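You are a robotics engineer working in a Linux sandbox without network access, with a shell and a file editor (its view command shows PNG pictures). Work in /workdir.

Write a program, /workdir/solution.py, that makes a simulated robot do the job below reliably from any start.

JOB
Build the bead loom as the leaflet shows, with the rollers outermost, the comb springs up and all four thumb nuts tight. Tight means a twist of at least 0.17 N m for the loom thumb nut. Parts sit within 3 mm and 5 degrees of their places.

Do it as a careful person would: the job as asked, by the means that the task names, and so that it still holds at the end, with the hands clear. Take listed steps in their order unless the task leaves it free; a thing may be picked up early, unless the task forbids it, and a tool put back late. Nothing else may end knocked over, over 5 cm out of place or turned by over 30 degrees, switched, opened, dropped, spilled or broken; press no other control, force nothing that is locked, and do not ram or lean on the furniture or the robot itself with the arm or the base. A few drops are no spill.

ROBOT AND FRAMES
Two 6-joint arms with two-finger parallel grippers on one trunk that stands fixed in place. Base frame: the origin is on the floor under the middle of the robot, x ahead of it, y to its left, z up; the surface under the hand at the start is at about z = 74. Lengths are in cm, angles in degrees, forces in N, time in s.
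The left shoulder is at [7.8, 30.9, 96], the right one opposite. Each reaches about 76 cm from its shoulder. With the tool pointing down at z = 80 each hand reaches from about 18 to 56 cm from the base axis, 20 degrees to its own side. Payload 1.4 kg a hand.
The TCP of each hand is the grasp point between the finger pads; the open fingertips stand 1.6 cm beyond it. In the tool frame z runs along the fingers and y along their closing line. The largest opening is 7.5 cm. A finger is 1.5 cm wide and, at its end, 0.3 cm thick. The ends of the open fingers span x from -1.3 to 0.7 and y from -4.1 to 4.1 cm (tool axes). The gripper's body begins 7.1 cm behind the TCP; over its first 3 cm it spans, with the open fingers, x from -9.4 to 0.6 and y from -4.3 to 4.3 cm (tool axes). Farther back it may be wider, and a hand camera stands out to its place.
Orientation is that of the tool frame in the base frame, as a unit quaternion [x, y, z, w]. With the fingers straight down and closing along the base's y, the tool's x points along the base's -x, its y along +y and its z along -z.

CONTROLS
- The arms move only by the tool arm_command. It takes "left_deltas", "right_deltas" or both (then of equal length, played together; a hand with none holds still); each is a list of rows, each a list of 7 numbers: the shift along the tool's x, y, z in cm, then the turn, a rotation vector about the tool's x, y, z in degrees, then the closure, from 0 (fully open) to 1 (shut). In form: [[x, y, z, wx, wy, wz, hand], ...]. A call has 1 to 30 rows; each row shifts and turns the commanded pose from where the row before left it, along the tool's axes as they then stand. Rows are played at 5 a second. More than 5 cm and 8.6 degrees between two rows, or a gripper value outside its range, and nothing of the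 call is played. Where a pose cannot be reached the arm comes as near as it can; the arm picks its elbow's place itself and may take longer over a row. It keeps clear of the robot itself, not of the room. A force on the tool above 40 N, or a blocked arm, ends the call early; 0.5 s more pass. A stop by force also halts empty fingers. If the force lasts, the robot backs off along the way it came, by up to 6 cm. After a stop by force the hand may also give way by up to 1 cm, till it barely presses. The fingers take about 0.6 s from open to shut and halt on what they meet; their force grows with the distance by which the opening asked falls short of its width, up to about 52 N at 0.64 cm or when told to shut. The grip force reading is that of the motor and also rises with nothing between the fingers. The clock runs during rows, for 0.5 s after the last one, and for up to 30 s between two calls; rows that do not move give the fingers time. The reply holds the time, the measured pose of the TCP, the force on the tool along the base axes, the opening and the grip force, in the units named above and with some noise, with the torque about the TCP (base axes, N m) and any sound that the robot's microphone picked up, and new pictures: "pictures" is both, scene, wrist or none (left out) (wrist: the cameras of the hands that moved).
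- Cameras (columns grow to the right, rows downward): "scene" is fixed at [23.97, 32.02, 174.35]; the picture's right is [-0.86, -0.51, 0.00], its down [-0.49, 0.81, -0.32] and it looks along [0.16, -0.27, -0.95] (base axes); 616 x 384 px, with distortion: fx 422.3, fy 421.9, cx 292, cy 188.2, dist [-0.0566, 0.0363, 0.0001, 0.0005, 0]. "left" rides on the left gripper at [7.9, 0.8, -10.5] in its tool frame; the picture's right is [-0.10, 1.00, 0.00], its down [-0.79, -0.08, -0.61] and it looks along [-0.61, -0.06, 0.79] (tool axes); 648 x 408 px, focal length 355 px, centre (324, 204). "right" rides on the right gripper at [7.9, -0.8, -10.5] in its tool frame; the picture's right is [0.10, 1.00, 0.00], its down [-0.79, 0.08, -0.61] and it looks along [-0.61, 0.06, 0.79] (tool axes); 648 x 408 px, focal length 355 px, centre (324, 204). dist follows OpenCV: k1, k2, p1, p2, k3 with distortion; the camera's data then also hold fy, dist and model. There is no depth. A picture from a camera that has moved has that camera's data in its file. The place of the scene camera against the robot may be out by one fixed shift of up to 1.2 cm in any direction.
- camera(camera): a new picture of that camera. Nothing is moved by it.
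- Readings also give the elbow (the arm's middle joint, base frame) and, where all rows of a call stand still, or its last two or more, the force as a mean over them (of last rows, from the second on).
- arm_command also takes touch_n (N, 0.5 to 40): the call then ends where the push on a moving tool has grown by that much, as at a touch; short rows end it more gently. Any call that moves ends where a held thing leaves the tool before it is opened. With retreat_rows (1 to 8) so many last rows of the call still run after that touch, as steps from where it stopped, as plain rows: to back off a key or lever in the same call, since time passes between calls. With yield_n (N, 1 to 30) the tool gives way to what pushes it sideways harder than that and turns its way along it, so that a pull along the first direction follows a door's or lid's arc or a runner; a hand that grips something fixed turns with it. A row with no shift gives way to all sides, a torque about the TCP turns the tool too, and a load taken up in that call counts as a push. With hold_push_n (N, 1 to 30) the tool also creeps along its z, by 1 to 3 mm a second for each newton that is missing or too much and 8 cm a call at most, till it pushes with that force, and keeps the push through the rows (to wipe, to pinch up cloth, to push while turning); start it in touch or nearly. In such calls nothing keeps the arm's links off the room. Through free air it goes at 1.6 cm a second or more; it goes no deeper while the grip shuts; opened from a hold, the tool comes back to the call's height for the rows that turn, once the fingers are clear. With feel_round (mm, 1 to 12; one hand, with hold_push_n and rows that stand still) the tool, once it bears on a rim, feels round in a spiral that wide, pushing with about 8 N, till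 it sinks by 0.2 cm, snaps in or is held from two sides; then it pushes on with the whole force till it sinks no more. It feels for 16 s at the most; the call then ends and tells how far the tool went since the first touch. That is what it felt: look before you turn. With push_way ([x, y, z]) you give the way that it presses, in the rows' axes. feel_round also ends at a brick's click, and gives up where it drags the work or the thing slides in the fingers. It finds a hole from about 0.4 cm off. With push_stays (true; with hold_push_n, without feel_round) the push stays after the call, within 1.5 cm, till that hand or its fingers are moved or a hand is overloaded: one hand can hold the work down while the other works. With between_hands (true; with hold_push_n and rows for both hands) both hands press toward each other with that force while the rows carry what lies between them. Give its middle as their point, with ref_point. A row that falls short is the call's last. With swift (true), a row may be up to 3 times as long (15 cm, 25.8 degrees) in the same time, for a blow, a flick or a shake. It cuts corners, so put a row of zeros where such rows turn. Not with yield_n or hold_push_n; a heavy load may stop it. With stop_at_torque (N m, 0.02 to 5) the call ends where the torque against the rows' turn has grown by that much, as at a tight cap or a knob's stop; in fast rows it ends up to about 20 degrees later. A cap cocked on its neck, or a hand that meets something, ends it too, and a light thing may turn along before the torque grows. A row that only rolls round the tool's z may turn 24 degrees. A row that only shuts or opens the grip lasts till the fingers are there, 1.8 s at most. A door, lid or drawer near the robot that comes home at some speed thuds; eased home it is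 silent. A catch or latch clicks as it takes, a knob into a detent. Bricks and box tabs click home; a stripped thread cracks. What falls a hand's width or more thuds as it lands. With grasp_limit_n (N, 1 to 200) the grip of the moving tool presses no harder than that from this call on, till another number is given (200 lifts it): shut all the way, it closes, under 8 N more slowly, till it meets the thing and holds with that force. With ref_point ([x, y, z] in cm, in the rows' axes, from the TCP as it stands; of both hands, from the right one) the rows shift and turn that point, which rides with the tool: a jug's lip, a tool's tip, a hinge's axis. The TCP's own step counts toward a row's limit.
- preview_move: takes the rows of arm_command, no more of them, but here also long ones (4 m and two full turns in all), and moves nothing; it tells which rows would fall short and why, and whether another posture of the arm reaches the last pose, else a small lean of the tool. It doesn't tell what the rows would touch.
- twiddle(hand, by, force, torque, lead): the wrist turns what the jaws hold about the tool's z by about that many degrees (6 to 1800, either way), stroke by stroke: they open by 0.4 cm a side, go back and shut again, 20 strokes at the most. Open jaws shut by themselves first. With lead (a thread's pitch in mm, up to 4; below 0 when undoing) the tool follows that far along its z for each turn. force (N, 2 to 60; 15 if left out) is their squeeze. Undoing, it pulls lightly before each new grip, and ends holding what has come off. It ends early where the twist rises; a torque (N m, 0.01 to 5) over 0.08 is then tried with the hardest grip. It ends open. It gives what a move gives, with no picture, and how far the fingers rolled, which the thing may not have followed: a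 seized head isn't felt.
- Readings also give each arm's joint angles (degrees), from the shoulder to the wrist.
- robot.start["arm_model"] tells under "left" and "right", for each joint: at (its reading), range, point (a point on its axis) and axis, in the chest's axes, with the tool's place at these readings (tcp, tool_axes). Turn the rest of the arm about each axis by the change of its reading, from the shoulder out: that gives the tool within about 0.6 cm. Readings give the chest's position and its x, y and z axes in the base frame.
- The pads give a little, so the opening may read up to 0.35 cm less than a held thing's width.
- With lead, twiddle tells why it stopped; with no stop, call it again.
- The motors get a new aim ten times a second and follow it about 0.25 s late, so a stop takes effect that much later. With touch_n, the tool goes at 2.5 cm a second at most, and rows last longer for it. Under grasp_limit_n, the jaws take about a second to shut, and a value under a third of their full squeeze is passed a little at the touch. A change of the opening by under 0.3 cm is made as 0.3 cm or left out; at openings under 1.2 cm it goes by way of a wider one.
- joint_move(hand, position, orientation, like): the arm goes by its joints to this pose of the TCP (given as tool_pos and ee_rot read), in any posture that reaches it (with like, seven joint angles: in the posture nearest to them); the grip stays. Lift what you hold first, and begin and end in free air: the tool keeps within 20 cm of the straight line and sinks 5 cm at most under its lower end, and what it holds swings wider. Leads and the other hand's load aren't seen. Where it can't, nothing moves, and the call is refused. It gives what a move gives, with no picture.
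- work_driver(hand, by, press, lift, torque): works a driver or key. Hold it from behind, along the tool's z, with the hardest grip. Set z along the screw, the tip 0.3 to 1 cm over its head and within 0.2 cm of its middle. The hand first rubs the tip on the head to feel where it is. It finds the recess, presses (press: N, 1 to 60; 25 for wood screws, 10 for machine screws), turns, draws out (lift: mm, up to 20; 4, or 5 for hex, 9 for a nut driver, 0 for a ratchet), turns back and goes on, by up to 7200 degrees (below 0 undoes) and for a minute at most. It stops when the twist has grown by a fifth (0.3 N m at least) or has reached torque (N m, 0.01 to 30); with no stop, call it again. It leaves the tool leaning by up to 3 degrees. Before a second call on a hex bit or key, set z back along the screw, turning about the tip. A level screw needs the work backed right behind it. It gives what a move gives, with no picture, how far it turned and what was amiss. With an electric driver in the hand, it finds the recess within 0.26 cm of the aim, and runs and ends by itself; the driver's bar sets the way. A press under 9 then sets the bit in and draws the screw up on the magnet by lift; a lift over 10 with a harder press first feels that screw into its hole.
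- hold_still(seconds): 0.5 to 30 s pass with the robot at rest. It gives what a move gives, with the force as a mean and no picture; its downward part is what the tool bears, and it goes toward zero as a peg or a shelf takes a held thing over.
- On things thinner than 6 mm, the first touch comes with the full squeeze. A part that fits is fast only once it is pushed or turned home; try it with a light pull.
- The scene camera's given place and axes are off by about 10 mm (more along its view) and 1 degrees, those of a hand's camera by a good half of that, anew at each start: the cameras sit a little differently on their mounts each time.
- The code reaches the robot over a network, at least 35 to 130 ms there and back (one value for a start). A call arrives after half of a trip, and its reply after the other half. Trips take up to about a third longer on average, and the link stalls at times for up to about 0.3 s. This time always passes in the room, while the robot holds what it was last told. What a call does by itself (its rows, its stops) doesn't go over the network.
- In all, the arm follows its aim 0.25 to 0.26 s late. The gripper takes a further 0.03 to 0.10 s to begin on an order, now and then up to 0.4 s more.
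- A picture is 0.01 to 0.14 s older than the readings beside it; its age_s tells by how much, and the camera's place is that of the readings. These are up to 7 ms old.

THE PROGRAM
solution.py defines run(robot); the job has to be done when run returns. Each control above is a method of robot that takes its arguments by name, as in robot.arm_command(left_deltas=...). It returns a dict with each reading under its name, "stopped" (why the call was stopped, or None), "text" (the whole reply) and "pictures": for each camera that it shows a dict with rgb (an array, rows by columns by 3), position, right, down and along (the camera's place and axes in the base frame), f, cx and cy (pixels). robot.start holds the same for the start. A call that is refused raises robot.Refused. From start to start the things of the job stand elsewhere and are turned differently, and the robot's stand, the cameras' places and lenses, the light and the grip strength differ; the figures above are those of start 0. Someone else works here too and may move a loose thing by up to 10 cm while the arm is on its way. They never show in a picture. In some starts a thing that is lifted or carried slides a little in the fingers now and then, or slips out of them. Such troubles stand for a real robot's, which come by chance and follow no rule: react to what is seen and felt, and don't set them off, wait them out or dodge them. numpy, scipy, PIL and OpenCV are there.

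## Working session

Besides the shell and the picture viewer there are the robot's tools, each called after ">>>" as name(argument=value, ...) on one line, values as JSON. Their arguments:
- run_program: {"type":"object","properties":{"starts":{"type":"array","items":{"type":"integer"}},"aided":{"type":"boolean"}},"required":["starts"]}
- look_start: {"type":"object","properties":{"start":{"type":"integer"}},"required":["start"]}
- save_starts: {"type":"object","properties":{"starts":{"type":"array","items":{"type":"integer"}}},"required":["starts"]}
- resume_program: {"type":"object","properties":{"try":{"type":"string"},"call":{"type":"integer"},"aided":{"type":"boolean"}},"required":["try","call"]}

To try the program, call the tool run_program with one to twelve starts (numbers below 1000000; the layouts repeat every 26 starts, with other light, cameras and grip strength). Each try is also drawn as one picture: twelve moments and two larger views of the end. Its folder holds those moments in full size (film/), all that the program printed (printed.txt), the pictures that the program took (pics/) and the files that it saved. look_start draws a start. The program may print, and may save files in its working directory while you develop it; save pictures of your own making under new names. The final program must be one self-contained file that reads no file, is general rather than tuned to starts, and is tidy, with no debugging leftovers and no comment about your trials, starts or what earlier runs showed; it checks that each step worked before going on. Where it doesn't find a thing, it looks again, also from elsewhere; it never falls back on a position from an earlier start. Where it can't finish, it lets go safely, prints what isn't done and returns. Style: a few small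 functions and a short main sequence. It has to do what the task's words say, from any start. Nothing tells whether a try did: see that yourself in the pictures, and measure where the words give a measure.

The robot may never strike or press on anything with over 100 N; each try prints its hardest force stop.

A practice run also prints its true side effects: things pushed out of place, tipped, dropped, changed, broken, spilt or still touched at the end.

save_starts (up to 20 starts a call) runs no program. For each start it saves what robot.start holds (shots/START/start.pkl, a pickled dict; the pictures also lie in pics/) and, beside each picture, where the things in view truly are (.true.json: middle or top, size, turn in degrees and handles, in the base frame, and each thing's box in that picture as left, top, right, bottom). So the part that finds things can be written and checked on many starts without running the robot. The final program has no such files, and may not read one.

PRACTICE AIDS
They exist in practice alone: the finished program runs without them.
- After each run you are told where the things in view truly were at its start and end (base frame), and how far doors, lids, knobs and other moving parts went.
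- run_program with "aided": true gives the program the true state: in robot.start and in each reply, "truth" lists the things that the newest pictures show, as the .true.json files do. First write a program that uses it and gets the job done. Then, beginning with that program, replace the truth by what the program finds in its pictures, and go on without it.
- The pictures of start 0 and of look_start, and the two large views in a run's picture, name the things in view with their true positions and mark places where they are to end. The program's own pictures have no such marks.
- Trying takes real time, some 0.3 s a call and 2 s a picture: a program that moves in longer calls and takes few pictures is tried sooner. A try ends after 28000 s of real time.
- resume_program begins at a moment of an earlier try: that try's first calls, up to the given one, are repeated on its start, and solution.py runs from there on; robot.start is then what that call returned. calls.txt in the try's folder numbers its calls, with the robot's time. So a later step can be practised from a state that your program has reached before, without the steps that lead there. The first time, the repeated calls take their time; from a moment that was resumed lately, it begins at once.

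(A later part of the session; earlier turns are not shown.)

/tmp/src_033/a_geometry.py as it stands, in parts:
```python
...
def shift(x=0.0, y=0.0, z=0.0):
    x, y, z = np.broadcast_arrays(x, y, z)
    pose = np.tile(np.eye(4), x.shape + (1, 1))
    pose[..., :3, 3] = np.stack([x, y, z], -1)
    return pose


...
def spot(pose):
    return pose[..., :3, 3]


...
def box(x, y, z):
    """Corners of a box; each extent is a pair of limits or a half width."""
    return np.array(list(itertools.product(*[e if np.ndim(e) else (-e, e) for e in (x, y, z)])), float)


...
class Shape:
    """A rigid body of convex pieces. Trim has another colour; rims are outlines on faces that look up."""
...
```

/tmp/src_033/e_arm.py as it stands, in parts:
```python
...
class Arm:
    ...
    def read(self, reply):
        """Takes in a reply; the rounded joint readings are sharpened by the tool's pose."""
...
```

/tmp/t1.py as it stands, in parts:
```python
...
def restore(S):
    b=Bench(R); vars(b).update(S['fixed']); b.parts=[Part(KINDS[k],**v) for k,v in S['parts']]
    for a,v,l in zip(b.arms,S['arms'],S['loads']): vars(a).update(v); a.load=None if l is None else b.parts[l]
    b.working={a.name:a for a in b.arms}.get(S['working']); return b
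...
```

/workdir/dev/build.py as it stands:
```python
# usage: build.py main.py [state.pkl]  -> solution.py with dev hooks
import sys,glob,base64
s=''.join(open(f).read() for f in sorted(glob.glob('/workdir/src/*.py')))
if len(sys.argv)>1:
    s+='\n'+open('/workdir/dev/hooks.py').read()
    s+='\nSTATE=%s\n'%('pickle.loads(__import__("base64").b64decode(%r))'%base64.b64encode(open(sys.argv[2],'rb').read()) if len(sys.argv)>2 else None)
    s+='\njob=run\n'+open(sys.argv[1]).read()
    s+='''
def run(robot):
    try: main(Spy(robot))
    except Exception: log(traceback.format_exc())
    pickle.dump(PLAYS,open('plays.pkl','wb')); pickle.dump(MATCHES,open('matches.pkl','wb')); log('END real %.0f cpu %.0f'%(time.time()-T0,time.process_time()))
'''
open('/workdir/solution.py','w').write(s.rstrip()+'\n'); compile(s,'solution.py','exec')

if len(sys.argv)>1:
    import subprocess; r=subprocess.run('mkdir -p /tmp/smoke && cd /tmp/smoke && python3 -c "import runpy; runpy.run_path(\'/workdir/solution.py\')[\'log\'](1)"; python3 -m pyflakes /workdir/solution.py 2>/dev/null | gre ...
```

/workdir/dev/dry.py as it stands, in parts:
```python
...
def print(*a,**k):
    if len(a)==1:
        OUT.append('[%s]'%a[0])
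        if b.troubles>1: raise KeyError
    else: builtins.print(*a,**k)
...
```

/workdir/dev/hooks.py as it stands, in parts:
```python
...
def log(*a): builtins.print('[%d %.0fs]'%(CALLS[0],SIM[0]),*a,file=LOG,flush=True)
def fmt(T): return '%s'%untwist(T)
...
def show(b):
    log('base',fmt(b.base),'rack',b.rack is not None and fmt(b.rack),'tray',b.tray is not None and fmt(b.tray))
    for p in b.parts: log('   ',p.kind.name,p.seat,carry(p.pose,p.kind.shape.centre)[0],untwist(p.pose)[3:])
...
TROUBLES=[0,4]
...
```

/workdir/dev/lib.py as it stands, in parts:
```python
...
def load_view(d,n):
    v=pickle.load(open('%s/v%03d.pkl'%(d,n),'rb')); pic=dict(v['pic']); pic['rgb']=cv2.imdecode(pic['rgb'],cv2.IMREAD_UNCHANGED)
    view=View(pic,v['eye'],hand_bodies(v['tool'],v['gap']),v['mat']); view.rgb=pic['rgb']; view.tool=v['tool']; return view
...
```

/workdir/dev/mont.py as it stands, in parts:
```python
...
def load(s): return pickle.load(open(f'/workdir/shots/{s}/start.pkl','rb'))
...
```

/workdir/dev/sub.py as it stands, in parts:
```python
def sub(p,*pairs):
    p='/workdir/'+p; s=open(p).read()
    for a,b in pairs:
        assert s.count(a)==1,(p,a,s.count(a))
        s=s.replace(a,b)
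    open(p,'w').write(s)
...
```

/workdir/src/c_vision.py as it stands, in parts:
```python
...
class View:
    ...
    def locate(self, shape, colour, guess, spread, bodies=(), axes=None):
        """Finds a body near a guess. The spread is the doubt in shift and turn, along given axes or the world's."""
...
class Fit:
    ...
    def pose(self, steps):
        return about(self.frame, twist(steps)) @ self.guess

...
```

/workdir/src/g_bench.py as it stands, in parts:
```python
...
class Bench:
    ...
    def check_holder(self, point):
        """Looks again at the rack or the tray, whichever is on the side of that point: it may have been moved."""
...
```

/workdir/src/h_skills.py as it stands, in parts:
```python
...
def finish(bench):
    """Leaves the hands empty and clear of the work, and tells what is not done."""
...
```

```bash
cd /workdir && cat > dev/m12.py <<'EOF'
def main(robot):
    b=restore(robot,STATE); TROUBLES[1]=8; MAXCALLS[0]=CALLS[0]+60
    show(b)
    for y in (31,-31):
        b.check_holder(spot(b.room@shift(0,y,2)))
        log('HOLDERS',fmt(b.rack),fmt(b.tray))
    finish(b)
EOF
grep -n CHECKPOINT runs/032_start76/log.txt | head -8; python3 dev/build.py dev/m12.py runs/032_start76/state0137.pkl; sed -n 137,138p runs/032_start76/calls.txt | cut -c1-150
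```

```text
125:[96 275s] CHECKPOINT ready real 314 cpu 33
142:[108 298s] CHECKPOINT taken real 336 cpu 36
168:[137 361s] CHECKPOINT taken real 397 cpu 38
205:[163 404s] CHECKPOINT put real 444 cpu 40
219:[176 430s] CHECKPOINT taken real 467 cpu 41
252:[199 468s] CHECKPOINT put real 510 cpu 44
269:[211 491s] CHECKPOINT taken real 528 cpu 45
381:[278 584s] CHECKPOINT put real 685 cpu 58
137 361.4 s arm_command
138 368.1 s arm_command
```

```bash
cd /workdir && python3 dev/build.py dev/m12.py runs/032_start76/state0163.pkl && echo built
```

```text
built
```

>>> resume_program(try="032_start76", call=163)

```text
start 76: the program ran to its end; ended at 440 s after 13 calls; force stops 0; side effects: none; picture: runs/034_start76/film.png
truly, at the start (base frame, cm): loom base middle [47.3, 0.0, 75.1], turned -90.0 degrees; loom cheek middle [37.4, 30.2, 78.5], turned -88.0 degrees; saddle cap middle [60.8, 15.0, 74.7], turned -90.0 degrees; loom cheek middle [42.9, 30.4, 78.5], turned 92.0 degrees; saddle cap middle [63.8, 23.9, 74.7], turned -82.0 degrees; loom cheek middle [48.4, 30.6, 78.5], turned -88.0 degrees; saddle cap middle [62.4, 1.5, 74.7], turned -94.0 degrees; loom cheek middle [53.9, 30.8, 78.5], turned -88.0 degrees; saddle cap middle [33.5, -16.4, 74.7], turned 89.0 degrees; warp roller middle [50.7, -43.6, 75.2], turned -55.0 degrees; comb bar middle [60.8, -38.4, 75.2], turned 58.0 degrees; warp roller middle [42.3, -29.2, 75.9], turned -90.0 degrees; comb bar middle [35.5, -37.7, 75.2], turned 177.0 degrees; loom thumb nut middle [59.7, -43.8, 74.7], turned 44.0 degrees; loom thumb nut middle [62.4, -27.4, 74.7], turned -179.0 degrees; loom thumb nut middle [56.0, -23.5, 74.7], turned -10.0 degrees
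truly, at the end (base frame, cm): loom base middle [47.3, 0.0, 75.1], turned -90.0 degrees; loom cheek middle [51.8, -12.5, 78.7], turned -90.0 degrees; saddle cap middle [60.8, 15.0, 74.7], turned -90.0 degrees; loom cheek middle [42.9, 30.4, 78.5], turned 92.0 degrees; saddle cap middle [63.8, 23.9, 74.7], turned -82.0 degrees; loom cheek middle [48.4, 30.6, 78.5], turned -88.0 degrees; saddle cap middle [62.4, 1.5, 74.7], turned -94.0 degrees; loom cheek middle [53.9, 30.8, 78.5], turned -88.0 degrees; saddle cap middle [33.5, -16.4, 74.7], turned 89.0 degrees; warp roller middle [50.7, -43.6, 75.2], turned -55.0 degrees; comb bar middle [60.8, -38.4, 75.2], turned 58.0 degrees; warp roller middle [42.3, -29.2, 75.9], turned -90.0 degrees; comb bar middle [35.5, -37.7, 75.2], turned 177.0 degrees; loom thumb nut middle [59.7, -43.8, 74.7], turned 44.0 degrees; loom thumb nut middle [62.4, -27.4, 74.7], turned -179.0 degrees; loom thumb nut middle [56.0, -23.5, 74.7], turned -10.0 degrees
```

```bash
cd /workdir && cut -c1-170 runs/034_start76/log.txt | grep -v "^\[[0-9]* [0-9]*s\]      " | head -40
```

```text
[163 0s] base [46.72  0.06 74.    0.    0.   -2.48] rack [ 46.31  30.72  73.99   0.02   0.01 -90.8 ] tray [ 40.24 -29.99  73.99   0.    -0.01 177.62]
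[163 0s]     roller None [ 40.38 -28.99  75.94] [ 2.02 90.13 -2.02]
[163 0s]     thumb nut None [ 54.34 -23.87  74.7 ] [ -0.01  -0.   140.06]
[163 0s]     thumb nut None [ 60.65 -28.11  74.7 ] [   0.02    0.01 -110.89]
[163 0s]     comb bar None [ 58.43 -39.07  75.18] [  0.09   0.01 -35.02]
[163 0s]     cap None [61.82  0.62 74.68] [ -0.22  -0.21 -97.31]
[163 0s]     thumb nut None [ 57.16 -44.45  74.69] [ 0.02 -0.01 53.89]
[163 0s]     thumb nut None [ 59.94 -18.42  74.69] [  0.     0.   -86.21]
[163 0s]     cap None [64.07 23.39 74.69] [ 0.13 -0.02 96.14]
[163 0s]     cap None [60.84 14.71 74.69] [ 0.09 -0.12 87.5 ]
[163 0s]     roller None [ 48.08 -43.68  75.18] [-25.52  87.61  25.4 ]
[163 0s]     comb bar None [ 33.2  -37.18  75.14] [ -0.03  -0.04 -95.09]
[163 0s]     cap None [ 31.99 -15.99  74.69] [-0.08  0.07 86.38]
[163 0s]     cheek 0 [ 50.67 -12.62  78.71] [ -0.    -0.   -92.48]
[163 0s]     cheek None [43.66 30.75 78.52] [ 0.13 -0.18 89.31]
[163 0s]     cheek None [49.2  30.78 78.55] [ -0.03   0.1  -91.22]
[163 0s]     cheek None [54.62 30.61 78.5 ] [  0.02  -0.02 -90.62]
[167 414s]   v0 patch RACK 9270 n55 e0.91 c1.00 [39.89 30.78 74.    0.    0.   89.33]
[167 414s]   v0 RACK n70 e0.87 c1.00 at [45.41 30.72 74.  ] d [0.02 0.   0.  ] [0.   0.01 0.02]
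[167 414s]   v0 RACK n38 e1.00 c0.97 at [34.39 30.84 74.  ] d [-0. -0.  0.] [ 0.   -0.    0.04]
[169 419s]   v1 patch RACK 8312 n46 e0.85 c0.98 [41.49 30.82 74.    0.01  0.   89.3 ]
[169 419s]   v1 RACK n60 e0.95 c0.95 at [46.48 30.76 74.  ] d [-0.51  0.01 -0.  ] [0.  0.  0.1]
[169 419s]   v1 RACK n42 e0.57 c1.00 at [35.96 30.86 74.  ] d [-0.03 -0.02 -0.  ] [0.   0.   0.16]
[171 425s]   v2 patch RACK 10178 n79 e0.76 c0.93 [46.44 30.64 74.    0.    0.   89.13]
[171 425s]   v2 RACK n93 e0.48 c0.73 at [49.99 30.58 74.  ] d [-1.95  0.02 -0.  ] [ 0.   -0.   -0.07]
[171 425s]   v2 RACK n61 e0.66 c0.85 at [40.7  30.73 74.  ] d [-0.25  0.   -0.  ] [ 0.   0.  -0.1]
[171 425s] HOLDERS [46.44 30.64 74.    0.    0.   89.13] [ 40.24 -29.99  73.99   0.    -0.01 177.62]
[174 434s]   v3 patch TRAY 19460 n165 e0.56 c0.91 [ 40.13 -31.68  73.99  -0.01   0.01  -2.55]
[174 434s]   v3 TRAY n152 e0.37 c0.63 at [ 39.91 -36.67  73.99] d [ 0.03  0.5  -0.  ] [0.   0.   0.01]
[174 434s]   v3 TRAY n165 e0.55 c0.87 at [ 40.2  -30.04  73.99] d [-0.17 -3.86 -0.  ] [-0.    0.01  0.02]
[174 434s] HOLDERS [46.44 30.64 74.    0.    0.   89.13] [ 40.13 -31.68  73.99  -0.01   0.01  -2.55]
[176 440s] PRINT Not done: 3 x cheek not fitted, 2 x roller not fitted, 2 x comb bar not fitted, 4 x cap not fitted, 4 x thumb nut not fitted
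[176 440s] END real 615 cpu 5
```

```bash
cd /workdir && sed -n 1,40p dev/sv.py; grep -n "TRAY" src/*.py; grep -n "class Match" -A22 src/c_vision.py; grep -n "patch TRAY" -A2 runs/032_start*/log.txt | cut -c1-150 | head -60
```

```text
# sv.py run sc cols crop|- n[p][h]...
exec(open('/workdir/dev/lib.py').read())
d=glob.glob('/workdir/runs/'+sys.argv[1]+'*')[0]; sc=int(sys.argv[2]); crop=None if sys.argv[4]=='-' else list(map(int,sys.argv[4].split(',')))
montage([shown(d,int(a.strip('ph')),sc,crop,'p' in a,'h' in a) for a in sys.argv[5:]],int(sys.argv[3]))
src/b_parts.py:27:TRAY = Shape([box(5.2, 10.3, (0, 0.4)), box((3.8, 5.2), 10.3, (0.4, 1.9)), box((-5.2, -3.8), 10.3, (0.4, 1.9))],
src/g_bench.py:79:        fixed = [(ROBOT_STAND, LEVEL), (ROOM, self.room), (BASE, self.base), (RACK, self.rack), (TRAY, self.tray)]
src/g_bench.py:271:        name, shape = ("rack", RACK) if arm.side > 0 else ("tray", TRAY)
src/g_bench.py:284:            self.tray = self.find_holder(view, TRAY, "brown", -1)
src/g_bench.py:299:        for shape, pose in [body for body in self.bodies() if body[0] in (BASE, RACK, TRAY)] + caps:
src/g_bench.py:357:                  for shape, other in self.bodies() if shape is not TRAY]
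34:class Match:
35-    """A body fitted to a picture: how much of it shows, and how well its edges and colour agree."""
36-    pose: np.ndarray
37-    seen: int = 0
38-    edges: float = 0.0
39-    colour: float = 0.0
40-    closeness: float = 0.0
41-    step: np.ndarray = None
42-    information: np.ndarray = None
43-
44-    @property
45-    def score(self):
46-        return self.closeness * self.colour * self.seen / (self.seen + 8)
47-
48-    @property
49-    def good(self):
50-        least_colour = 0.35 if self.edges > 0.8 and self.seen > 50 else 0.6
51-        return self.seen >= 12 and self.edges > 0.55 and self.colour > least_colour
52-
53-
54-class View:
55-    """A picture from a hand's camera, whose pose is `eye`; `hand` lists the bodies of that hand."""
56-
runs/032_start100/log.txt:36:[52 132s]   v22 patch TRAY 19212 n138 e0.52 c0.83 [ 41.45 -23.71  74.    -0.01  -0.     2.49]
runs/032_start100/log.txt-37-[52 132s]   v22 TRAY n110 e0.36 c0.53 at [ 41.7  -29.72  74.  ] d [ 0.02 -0.51 -0.  ] [-0.    0.   -0.08]
runs/032_start100/log.txt-38-[52 132s]   v22 TRAY n146 e0.45 c0.73 at [ 41.27 -19.59  74.  ] d [ 0.06 -1.38 -0.  ] [-0.   -0.01  0.06]
--
runs/032_start101/log.txt:37:[52 124s]   v22 patch TRAY 23509 n137 e0.53 c0.95 [ 41.37 -24.89  74.     0.     0.    -4.21]
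runs/032_start101/log.txt-38-[52 124s]   v22 TRAY n144 e0.41 c0.80 at [ 41.49 -29.59  74.  ] d [0.52 0.79 0.  ] [0.  0.  0.3]
runs/032_start101/log.txt-39-[52 124s]   v22 TRAY n161 e0.43 c0.75 at [ 41.68 -20.68  74.  ] d [-0.09 -1.27  0.  ] [ 0.01 -0.    0.01]
--
runs/032_start76/log.txt:37:[52 130s]   v22 patch TRAY 23716 n162 e0.53 c0.88 [ 40.24 -29.99  73.99   0.    -0.01 177.62]
runs/032_start76/log.txt-38-[52 130s]   v22 TRAY n144 e0.35 c0.53 at [ 40.49 -24.14  73.99] d [ 0.02  0.36 -0.  ] [ 0.    0.01 -0.05]
runs/032_start76/log.txt-39-[52 130s]   v22 TRAY n167 e0.52 c0.84 at [ 40.17 -31.64  73.99] d [0.15 3.84 0.  ] [ 0.    0.01 -0.04]
--
runs/032_start77/log.txt:37:[53 129s]   v22 patch TRAY 20476 n135 e0.53 c0.93 [ 43.26 -16.28  74.     0.    -0.     1.9 ]
runs/032_start77/log.txt-38-[53 129s]   v22 TRAY n136 e0.57 c0.77 at [ 43.36 -19.26  74.  ] d [-0.08  2.52  0.  ] [ 0.01  0.   -0.03]
runs/032_start77/log.txt-39-[53 129s]   v22 TRAY n139 e0.38 c0.59 at [ 43.08 -10.77  74.  ] d [ 0.    0.01 -0.  ] [ 0.   -0.01 -0.  ]
--
runs/032_start80/log.txt:38:[52 130s]   v22 patch TRAY 23080 n167 e0.59 c0.88 [ 33.93 -33.14  74.    -0.     0.01   0.01]
runs/032_start80/log.txt-39-[52 130s]   v22 TRAY n172 e0.33 c0.65 at [ 33.92 -38.46  73.99] d [-0.01  0.19 -0.  ] [-0.    0.01 -0.08]
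runs/032_start80/log.txt-40-[52 130s]   v22 TRAY n167 e0.51 c0.83 at [ 33.92 -31.45  74.  ] d [-0.  -3.8  0. ] [-0.01  0.01  0.01]
--
runs/032_start82/log.txt:39:[52 132s]   v22 patch TRAY 17849 n153 e0.58 c0.84 [ 45.03 -27.89  74.     0.    -0.    -0.58]
runs/032_start82/log.txt-40-[52 132s]   v22 TRAY n140 e0.48 c0.69 at [ 44.99 -32.49  74.  ] d [0.01 0.9  0.  ] [ 0.    0.   -0.02]
runs/032_start82/log.txt-41-[52 132s]   v22 TRAY n118 e0.42 c0.48 at [ 45.09 -22.3   74.  ] d [ 0.   0.1 -0. ] [-0.   -0.    0.01]
--
runs/032_start88/log.txt:33:[54 129s]   v22 patch TRAY 18200 n138 e0.57 c0.84 [ 40.38 -15.54  74.     0.01  -0.     2.77]
runs/032_start88/log.txt-34-[54 129s]   v22 TRAY n98 e0.55 c0.81 at [ 40.6  -20.02  74.  ] d [-0.05  1.01 -0.  ] [ 0.01 -0.   -0.01]
runs/032_start88/log.txt-35-[54 129s]   v22 TRAY n134 e0.37 c0.53 at [40.11 -9.97 74.  ] d [-0.    0.07  0.  ] [-0.   -0.01 -0.  ]
--
runs/032_start89/log.txt:34:[52 132s]   v22 patch TRAY 19513 n165 e0.57 c0.89 [ 43.24 -26.67  74.    -0.     0.01   1.42]
runs/032_start89/log.txt-35-[52 132s]   v22 TRAY n161 e0.47 c0.70 at [ 43.32 -30.21  73.99] d [-0.05  1.96 -0.  ] [ 0.01  0.01 -0.01]
runs/032_start89/log.txt-36-[52 132s]   v22 TRAY n144 e0.40 c0.56 at [ 43.1  -21.22  74.  ] d [ 0.   -0.05 -0.  ] [0.   0.   0.01]
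--
runs/032_start91/log.txt:33:[53 131s]   v22 patch TRAY 27175 n155 e0.61 c0.95 [ 39.44 -18.62  74.    -0.     0.01   3.32]
runs/032_start91/log.txt-34-[53 131s]   v22 TRAY n128 e0.42 c0.79 at [ 39.76 -24.27  73.99] d [ 0.01 -0.16 -0.  ] [-0.    0.01 -0.01]
runs/032_start91/log.txt-35-[53 131s]   v22 TRAY n154 e0.40 c0.72 at [ 39.12 -13.06  74.  ] d [-0.    0.06 -0.  ] [0.   0.   0.01]
--
runs/032_start92/log.txt:37:[52 123s]   v22 patch TRAY 21263 n138 e0.59 c0.89 [ 41.54 -22.77  74.    -0.     0.    -2.1 ]
runs/032_start92/log.txt-38-[52 123s]   v22 TRAY n138 e0.45 c0.74 at [ 41.37 -27.36  74.  ] d [ 0.04  0.91 -0.  ] [-0.    0.    0.03]
runs/032_start92/log.txt-39-[52 123s]   v22 TRAY n137 e0.42 c0.69 at [ 41.74 -17.24  73.99] d [ 0.    0.03 -0.  ] [ 0.  0. -0.]
--
runs/032_start96/log.txt:35:[52 126s]   v22 patch TRAY 23854 n157 e0.54 c0.86 [  42.32  -22.87   73.99   -0.01    0.02 -178.14]
runs/032_start96/log.txt-36-[52 126s]   v22 TRAY n166 e0.43 c0.69 at [ 42.23 -20.07  73.99] d [ 0.09 -2.7  -0.01] [-0.01  0.   -0.01]
runs/032_start96/log.txt-37-[52 126s]   v22 TRAY n139 e0.45 c0.79 at [ 42.47 -27.42  73.99] d [-0.03  0.95 -0.  ] [-0.    0.01 -0.04]
--
runs/032_start99/log.txt:34:[53 133s]   v22 patch TRAY 20783 n161 e0.54 c0.73 [ 34.3  -26.07  74.    -0.01   0.    -0.56]
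runs/032_start99/log.txt-35-[53 133s]   v22 TRAY n142 e0.35 c0.53 at [ 34.25 -31.63  74.  ] d [-0.   -0.06 -0.  ] [ 0.    0.   -0.06]
runs/032_start99/log.txt-36-[53 133s]   v22 TRAY n164 e0.41 c0.55 at [ 34.35 -21.63  74.  ] d [-0.01 -1.06 -0.  ] [-0.01 -0.    0.04]
```

```bash
cd /workdir && sed -n 18,32p src/b_parts.py; python3 dev/sv.py 034_start76 2 1 - 3 && ls view | head
```

```text
    rims=[circle(0.32, CHEEK_TOP, 10)], bevel=0.025)
ROLLER = Shape([rod(1.2, -3.65, 3.65), rod(0.6, -5.3, 5.3)])
COMB = Shape([box(5.2, 0.6, (0, 1.0)), box(3.65, 0.6, (-0.6, 0))],
             trim=[carry(shift(z=1.3) @ turn(Y, 90), rod(0.4, -3, 3, 16))], bevel=0.02)
CAP = Shape([box(3.4, 1.15, (0, 0.8)), box(1.1, (0.8, 1.15), (-0.6, 0)), box(1.1, (-1.15, -0.8), (-0.6, 0))],
            rims=[circle(0.36, 0.8, 12)], bevel=0.02)
NUT = Shape([np.vstack([rod(1.13, -0.28, 0.7, 48), rod(1.18, -0.22, 0.64, 48)]), rod(0.7, -0.7, -0.28, 24)],
            rims=[circle(0.32, 0.7, 12)], step=0.12)
RACK = Shape([box(4.2, 11.0, (0, 1.85))], step=0.5)
TRAY = Shape([box(5.2, 10.3, (0, 0.4)), box((3.8, 5.2), 10.3, (0.4, 1.9)), box((-5.2, -3.8), 10.3, (0.4, 1.9))],
             step=0.5)
RACK_SLOTS = shift(0, np.array([-8.25, -2.75, 2.75, 8.25]), 2.0)
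FULL_RACK = Shape(RACK.pieces + [carry(slot, box(3.4, 0.7, (-0.15, CHEEK_TOP - 1))) for slot in RACK_SLOTS], step=0.5)
ROOM = Shape([slab([(21.3, 0), (40, 0), (40, 28), (30, 28)], 21.5)] + [
    carry(turn(Z, side * 45), box((43.6, 60), 60, (0, 80))) for side in (-1, 1)], step=20)
a.png
b.png
```

View /workdir/view/a.png

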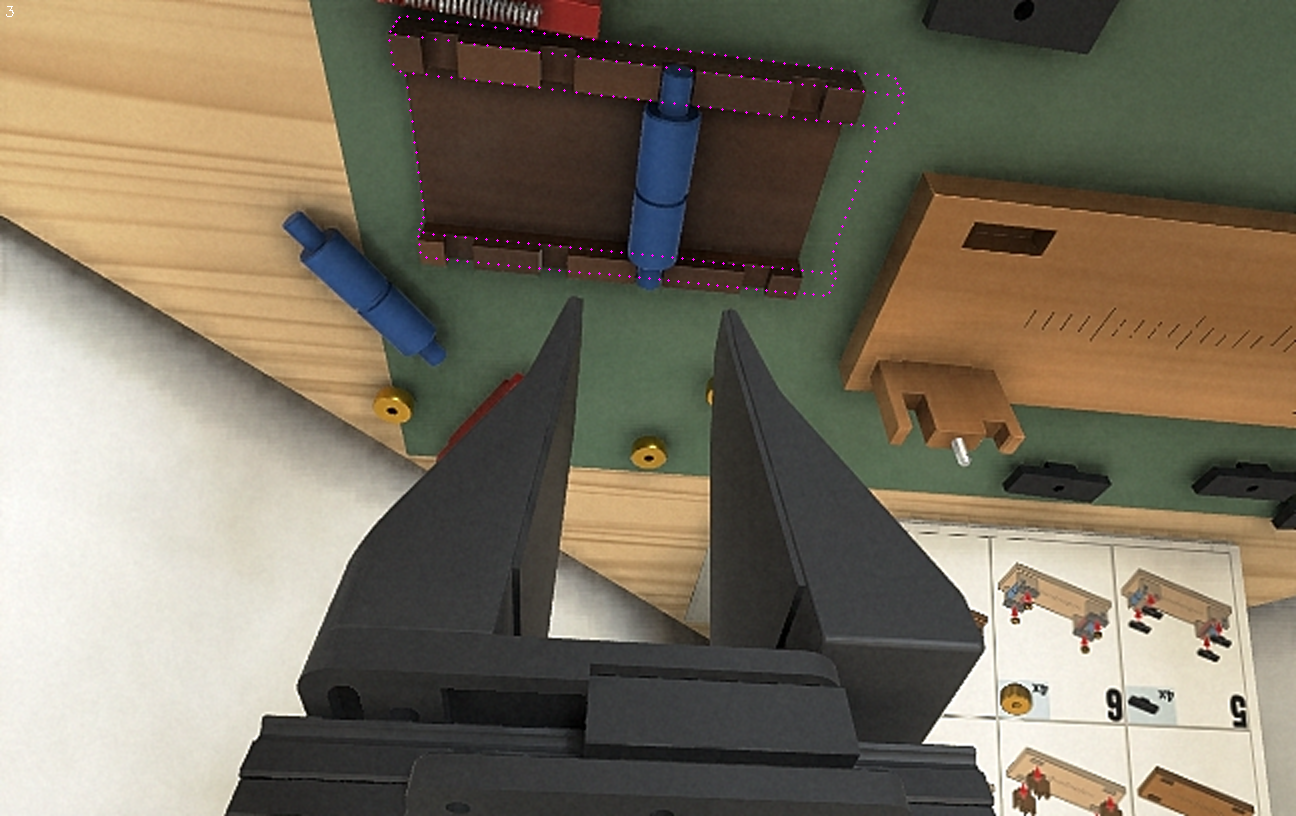

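```bash
cd /workdir && sed -n 1,60p dev/lib.py
```

```text
import glob
exec(''.join(open(f).read() for f in sorted(glob.glob('/workdir/src/*.py'))))
import pickle,sys,json,time,os
np.set_printoptions(precision=2,suppress=True,linewidth=200)
def load_view(d,n):
    v=pickle.load(open('%s/v%03d.pkl'%(d,n),'rb')); pic=dict(v['pic']); pic['rgb']=cv2.imdecode(pic['rgb'],cv2.IMREAD_UNCHANGED)
    view=View(pic,v['eye'],hand_bodies(v['tool'],v['gap']),v['mat']); view.rgb=pic['rgb']; view.tool=v['tool']; return view
def shown(d,n,sc=1,crop=None,plain=False,hand=False):
    view=load_view(d,n); img=cv2.resize(view.rgb,None,fx=sc,fy=sc,interpolation=cv2.INTER_CUBIC).copy()
    if not plain:
        last={}
        for m in pickle.load(open(d+'/matches.pkl','rb')):
            if m[0]==n and m[1] in globals(): last[m[1]]=m
        for shape,pose in [(globals()[k],m[3]) for k,m in last.items()]+(view.hand if hand else []):
            i,_=view.visible_edges(shape,pose,[])
            for p in view.project(carry(pose,shape.edges[i,:3])): cv2.circle(img,tuple(((p+.5)*sc).astype(int).tolist()),1 if sc>1 else 0,(255,0,255),-1)
    if crop: img=img[crop[1]*sc:crop[3]*sc,crop[0]*sc:crop[2]*sc].copy()
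    cv2.putText(img,str(n),(4,16),0,.5,(255,255,255)); return img
def montage(imgs,cols,path='/workdir/view/a.png'):
    imgs=list(imgs)+[np.zeros_like(imgs[0])]*(-len(imgs)%cols)
    cv2.imwrite(path,np.vstack([np.hstack(imgs[i:i+cols]) for i in range(0,len(imgs),cols)])[...,::-1])
```

```bash
cd /workdir && cat > /tmp/tl.py <<'EOF'
exec(open('/workdir/dev/lib.py').read())
for d in sorted(glob.glob('/workdir/runs/032_*')):
    M=[m for m in pickle.load(open(d+'/matches.pkl','rb')) if m[1]=='TRAY' and m[0]==22]
    m=max(M,key=lambda m:m[5]*m[6]); v=load_view(d,22); out=[]
    for L in (9.3,9.4,9.5,9.6,10.3):
        T=Shape([box(5.2, L, (0, 0.4)), box((3.8, 5.2), L, (0.4, 1.9)), box((-5.2, -3.8), L, (0.4, 1.9))],step=0.5)
        b=max([v.locate(T,'brown',m[3]@shift(y=s),(1,1,.05,.2,.2,5),[]) for s in(-.8,0,.8)],key=lambda k:k.score)
        out.append('%.1f: e%.2f c%.2f s%.2f y%.1f'%(L,b.edges,b.colour,b.score,b.pose[1,3]))
    print(d[-3:],' | '.join(out))
EOF
python3 /tmp/tl.py
```

```text
100 9.3: e0.51 c0.69 s0.32 y-22.7 | 9.4: e0.59 c0.71 s0.34 y-22.9 | 9.5: e0.62 c0.72 s0.35 y-22.9 | 9.6: e0.53 c0.69 s0.33 y-23.0 | 10.3: e0.49 c0.69 s0.30 y-23.7
101 9.3: e0.59 c0.85 s0.43 y-24.3 | 9.4: e0.65 c0.79 s0.45 y-24.2 | 9.5: e0.64 c0.83 s0.46 y-24.1 | 9.6: e0.57 c0.80 s0.42 y-24.4 | 10.3: e0.51 c0.76 s0.38 y-25.1
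t76 9.3: e0.55 c0.85 s0.44 y-31.0 | 9.4: e0.58 c0.80 s0.41 y-30.9 | 9.5: e0.67 c0.82 s0.47 y-30.8 | 9.6: e0.55 c0.81 s0.42 y-30.7 | 10.3: e0.52 c0.84 s0.42 y-30.0
t77 9.3: e0.58 c0.72 s0.36 y-15.7 | 9.4: e0.59 c0.76 s0.38 y-15.6 | 9.5: e0.71 c0.68 s0.38 y-15.5 | 9.6: e0.60 c0.73 s0.36 y-15.4 | 10.3: e0.56 c0.68 s0.32 y-16.3
t80 9.3: e0.56 c0.80 s0.38 y-32.5 | 9.4: e0.62 c0.81 s0.41 y-32.3 | 9.5: e0.70 c0.76 s0.41 y-32.3 | 9.6: e0.57 c0.85 s0.42 y-32.2 | 10.3: e0.58 c0.71 s0.35 y-33.1
t82 9.3: e0.66 c0.67 s0.39 y-28.9 | 9.4: e0.61 c0.64 s0.35 y-28.8 | 9.5: e0.71 c0.67 s0.40 y-28.7 | 9.6: e0.57 c0.63 s0.34 y-28.6 | 10.3: e0.56 c0.63 s0.32 y-27.9
t88 9.3: e0.56 c0.65 s0.34 y-19.0 | 9.4: e0.56 c0.70 s0.36 y-19.2 | 9.5: e0.56 c0.61 s0.32 y-19.2 | 9.6: e0.56 c0.59 s0.31 y-19.3 | 10.3: e0.59 c0.62 s0.33 y-20.0
t89 9.3: e0.63 c0.71 s0.38 y-26.1 | 9.4: e0.70 c0.70 s0.41 y-26.1 | 9.5: e0.72 c0.71 s0.41 y-25.9 | 9.6: e0.62 c0.71 s0.39 y-26.3 | 10.3: e0.55 c0.72 s0.36 y-26.7
t91 9.3: e0.60 c0.95 s0.51 y-17.6 | 9.4: e0.61 c0.95 s0.51 y-17.7 | 9.5: e0.69 c0.97 s0.57 y-17.8 | 9.6: e0.64 c0.97 s0.51 y-17.8 | 10.3: e0.59 c0.90 s0.48 y-18.6
t92 9.3: e0.57 c0.74 s0.40 y-23.8 | 9.4: e0.58 c0.76 s0.41 y-23.7 | 9.5: e0.60 c0.78 s0.43 y-23.6 | 9.6: e0.57 c0.77 s0.41 y-23.5 | 10.3: e0.44 c0.76 s0.35 y-23.3
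t96 9.3: e0.63 c0.84 s0.45 y-23.8 | 9.4: e0.64 c0.85 s0.47 y-23.8 | 9.5: e0.68 c0.77 s0.45 y-23.7 | 9.6: e0.57 c0.85 s0.46 y-23.8 | 10.3: e0.53 c0.75 s0.37 y-22.9
t99 9.3: e0.55 c0.68 s0.29 y-25.1 | 9.4: e0.57 c0.68 s0.30 y-25.2 | 9.5: e0.69 c0.73 s0.38 y-25.3 | 9.6: e0.58 c0.73 s0.33 y-25.4 | 10.3: e0.55 c0.69 s0.29 y-26.1
```

```bash
cd /workdir && python3 - <<'EOF'
exec(open('/workdir/dev/sub.py').read())
sub('src/b_parts.py',("""TRAY = Shape([box(5.2, 10.3, (0, 0.4)), box((3.8, 5.2), 10.3, (0.4, 1.9)), box((-5.2, -3.8), 10.3, (0.4, 1.9))],
             step=0.5)""","""TRAY = Shape([box(5.2, 9.5, (0, 0.4)), box((3.8, 5.2), 9.5, (0.4, 1.9)), box((-5.2, -3.8), 9.5, (0.4, 1.9))], step=0.5)"""))
EOF
python3 dev/build.py && python3 -m py_compile solution.py && awk 'length>120' solution.py | wc -l && grep -c "def log" solution.py; rm -rf /tmp/src_035; cp -r src /tmp/src_035
```

```text
0
0
```

>>> run_program(starts=[138,142], aided=false)

```text
start 138: the program ran to its end; ended at 2117 s after 1066 calls; force stops 0; side effects: none; picture: runs/035_start138/film.png
truly, at the start (base frame, cm): loom base middle [36.7, 3.5, 75.1], turned -90.0 degrees; loom cheek middle [35.4, 31.2, 78.5], turned -67.0 degrees; saddle cap middle [49.8, 21.9, 74.7], turned -64.0 degrees; loom cheek middle [40.5, 33.3, 78.5], turned 113.0 degrees; saddle cap middle [51.2, 9.6, 74.7], turned -94.0 degrees; loom cheek middle [45.6, 35.4, 78.5], turned -67.0 degrees; saddle cap middle [43.8, -17.7, 74.7], turned -120.0 degrees; loom cheek middle [50.6, 37.5, 78.5], turned -67.0 degrees; saddle cap middle [50.7, -11.4, 74.7], turned -85.0 degrees; warp roller middle [31.7, -20.3, 75.9], turned -90.0 degrees; comb bar middle [31.7, -30.5, 75.9], turned -90.0 degrees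; warp roller middle [25.5, -40.6, 75.2], turned 8.0 degrees; comb bar middle [50.4, -35.8, 75.2], turned -128.0 degrees; loom thumb nut middle [49.5, -24.7, 74.7], turned -15.0 degrees; loom thumb nut middle [42.8, -26.9, 74.7], turned -164.0 degrees; loom thumb nut middle [55.1, -27.4, 74.7], turned 96.0 degrees
truly, at the end (base frame, cm): loom base middle [36.6, 3.5, 75.1], turned -90.0 degrees; loom cheek middle [41.1, -9.0, 78.7], turned -91.0 degrees; saddle cap middle [41.2, 15.9, 81.3], turned -91.0 degrees; loom cheek middle [41.2, 16.0, 78.7], turned 89.0 degrees; saddle cap middle [32.2, 16.1, 81.3], turned -90.0 degrees; loom cheek middle [32.1, -8.9, 78.7], turned -91.0 degrees; saddle cap middle [41.1, -9.1, 81.3], turned -90.0 degrees; loom cheek middle [32.2, 16.0, 78.7], turned 90.0 degrees; saddle cap middle [32.1, -8.9, 81.3], turned -90.0 degrees; warp roller middle [36.7, 18.0, 79.2], turned -90.0 degrees; comb bar middle [36.5, -7.0, 80.8], turned -90.0 degrees; warp roller middle [36.5, -11.0, 79.2], turned 90.0 degrees; comb bar middle [36.6, 14.0, 80.8], turned -90.0 degrees; loom thumb nut middle [32.1, -8.9, 82.7], turned 61.0 degrees; loom thumb nut middle [41.1, -9.0, 82.7], turned -110.0 degrees; loom thumb nut middle [32.2, 16.0, 82.7], turned -92.0 degrees
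thumb nut: stopped in row 8 (right hand): the held thing left the tool; the commanded pose is now the measured one
The loom is built.

start 142: the program ran to its end; ended at 2360 s after 1176 calls; force stops 0; side effects: none; picture: runs/035_start142/film.png
truly, at the start (base frame, cm): loom base middle [43.8, 3.5, 75.1], turned -90.0 degrees; loom cheek middle [36.7, 35.8, 78.5], turned -106.0 degrees; saddle cap middle [56.9, 23.4, 74.7], turned -119.0 degrees; loom cheek middle [42.0, 34.3, 78.5], turned 74.0 degrees; saddle cap middle [56.8, 11.0, 74.7], turned -71.0 degrees; loom cheek middle [47.3, 32.8, 78.5], turned -106.0 degrees; saddle cap middle [62.2, -22.8, 74.7], turned 58.0 degrees; loom cheek middle [52.6, 31.3, 78.5], turned -106.0 degrees; saddle cap middle [58.4, -11.2, 74.7], turned -100.0 degrees; warp roller middle [30.0, -17.4, 75.2], turned 173.0 degrees; comb bar middle [28.8, -31.5, 75.2], turned 2.0 degrees; warp roller middle [55.1, -36.3, 75.2], turned -145.0 degrees; comb bar middle [38.8, -35.1, 75.9], turned -90.0 degrees; loom thumb nut middle [53.9, -21.5, 74.7], turned -13.0 degrees; loom thumb nut middle [60.7, -17.5, 74.7], turned 36.0 degrees; loom thumb nut middle [49.3, -40.0, 74.7], turned -37.0 degrees
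truly, at the end (base frame, cm): loom base middle [43.4, 3.4, 75.1], turned -89.0 degrees; loom cheek middle [47.6, 16.0, 78.7], turned 91.0 degrees; saddle cap middle [47.6, 16.0, 81.3], turned 91.0 degrees; loom cheek middle [39.2, -9.2, 78.7], turned -89.0 degrees; saddle cap middle [38.6, 15.8, 81.3], turned -89.0 degrees; loom cheek middle [38.6, 15.8, 78.7], turned 91.0 degrees; saddle cap middle [39.1, -9.3, 81.3], turned 91.0 degrees; loom cheek middle [48.2, -9.0, 78.7], turned -89.0 degrees; saddle cap middle [48.2, -9.1, 81.3], turned -89.0 degrees; warp roller middle [43.7, -11.1, 79.2], turned 91.0 degrees; comb bar middle [43.7, -7.1, 80.8], turned 91.0 degrees; warp roller middle [43.1, 17.9, 79.2], turned -88.0 degrees; comb bar middle [43.2, 13.9, 80.8], turned 91.0 degrees; loom thumb nut middle [39.2, -9.2, 82.7], turned -53.0 degrees; loom thumb nut middle [38.6, 15.8, 82.7], turned 89.0 degrees; loom thumb nut middle [48.2, -9.0, 82.7], turned 149.0 degrees
thumb nut: the loom is not where it was
The loom is built.
```

```bash
cd /workdir; ls -la --time-style=full-iso runs/035_start138/pics | sed -n '4p;$p'; ls -la --time-style=full-iso runs/035_start142/pics | sed -n '4p;$p'; ls runs/035_start142/film | head -20; uptime
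```

```text
-rw-r--r-- 1 agent agent    197 1970-01-01 00:00:00.000000000 +0000 000_left.json
-rw-r--r-- 1 agent agent 372551 1970-01-01 00:00:00.000000000 +0000 985_left.png
-rw-r--r-- 1 agent agent    196 1970-01-01 00:00:00.000000000 +0000 000_left.json
-rw-r--r-- 1 agent agent 350611 1970-01-01 00:00:00.000000000 +0000 994_left.png
00_0s.png
01_44s.png
02_116s.png
03_214s.png
04_340s.png
05_536s.png
06_823s.png
07_1017s.png
08_1254s.png
09_1541s.png
10_2106s.png
11_2360s.png
 11:18:07 up 18:47,  0 users,  load average: 0.00, 0.01, 0.00
```

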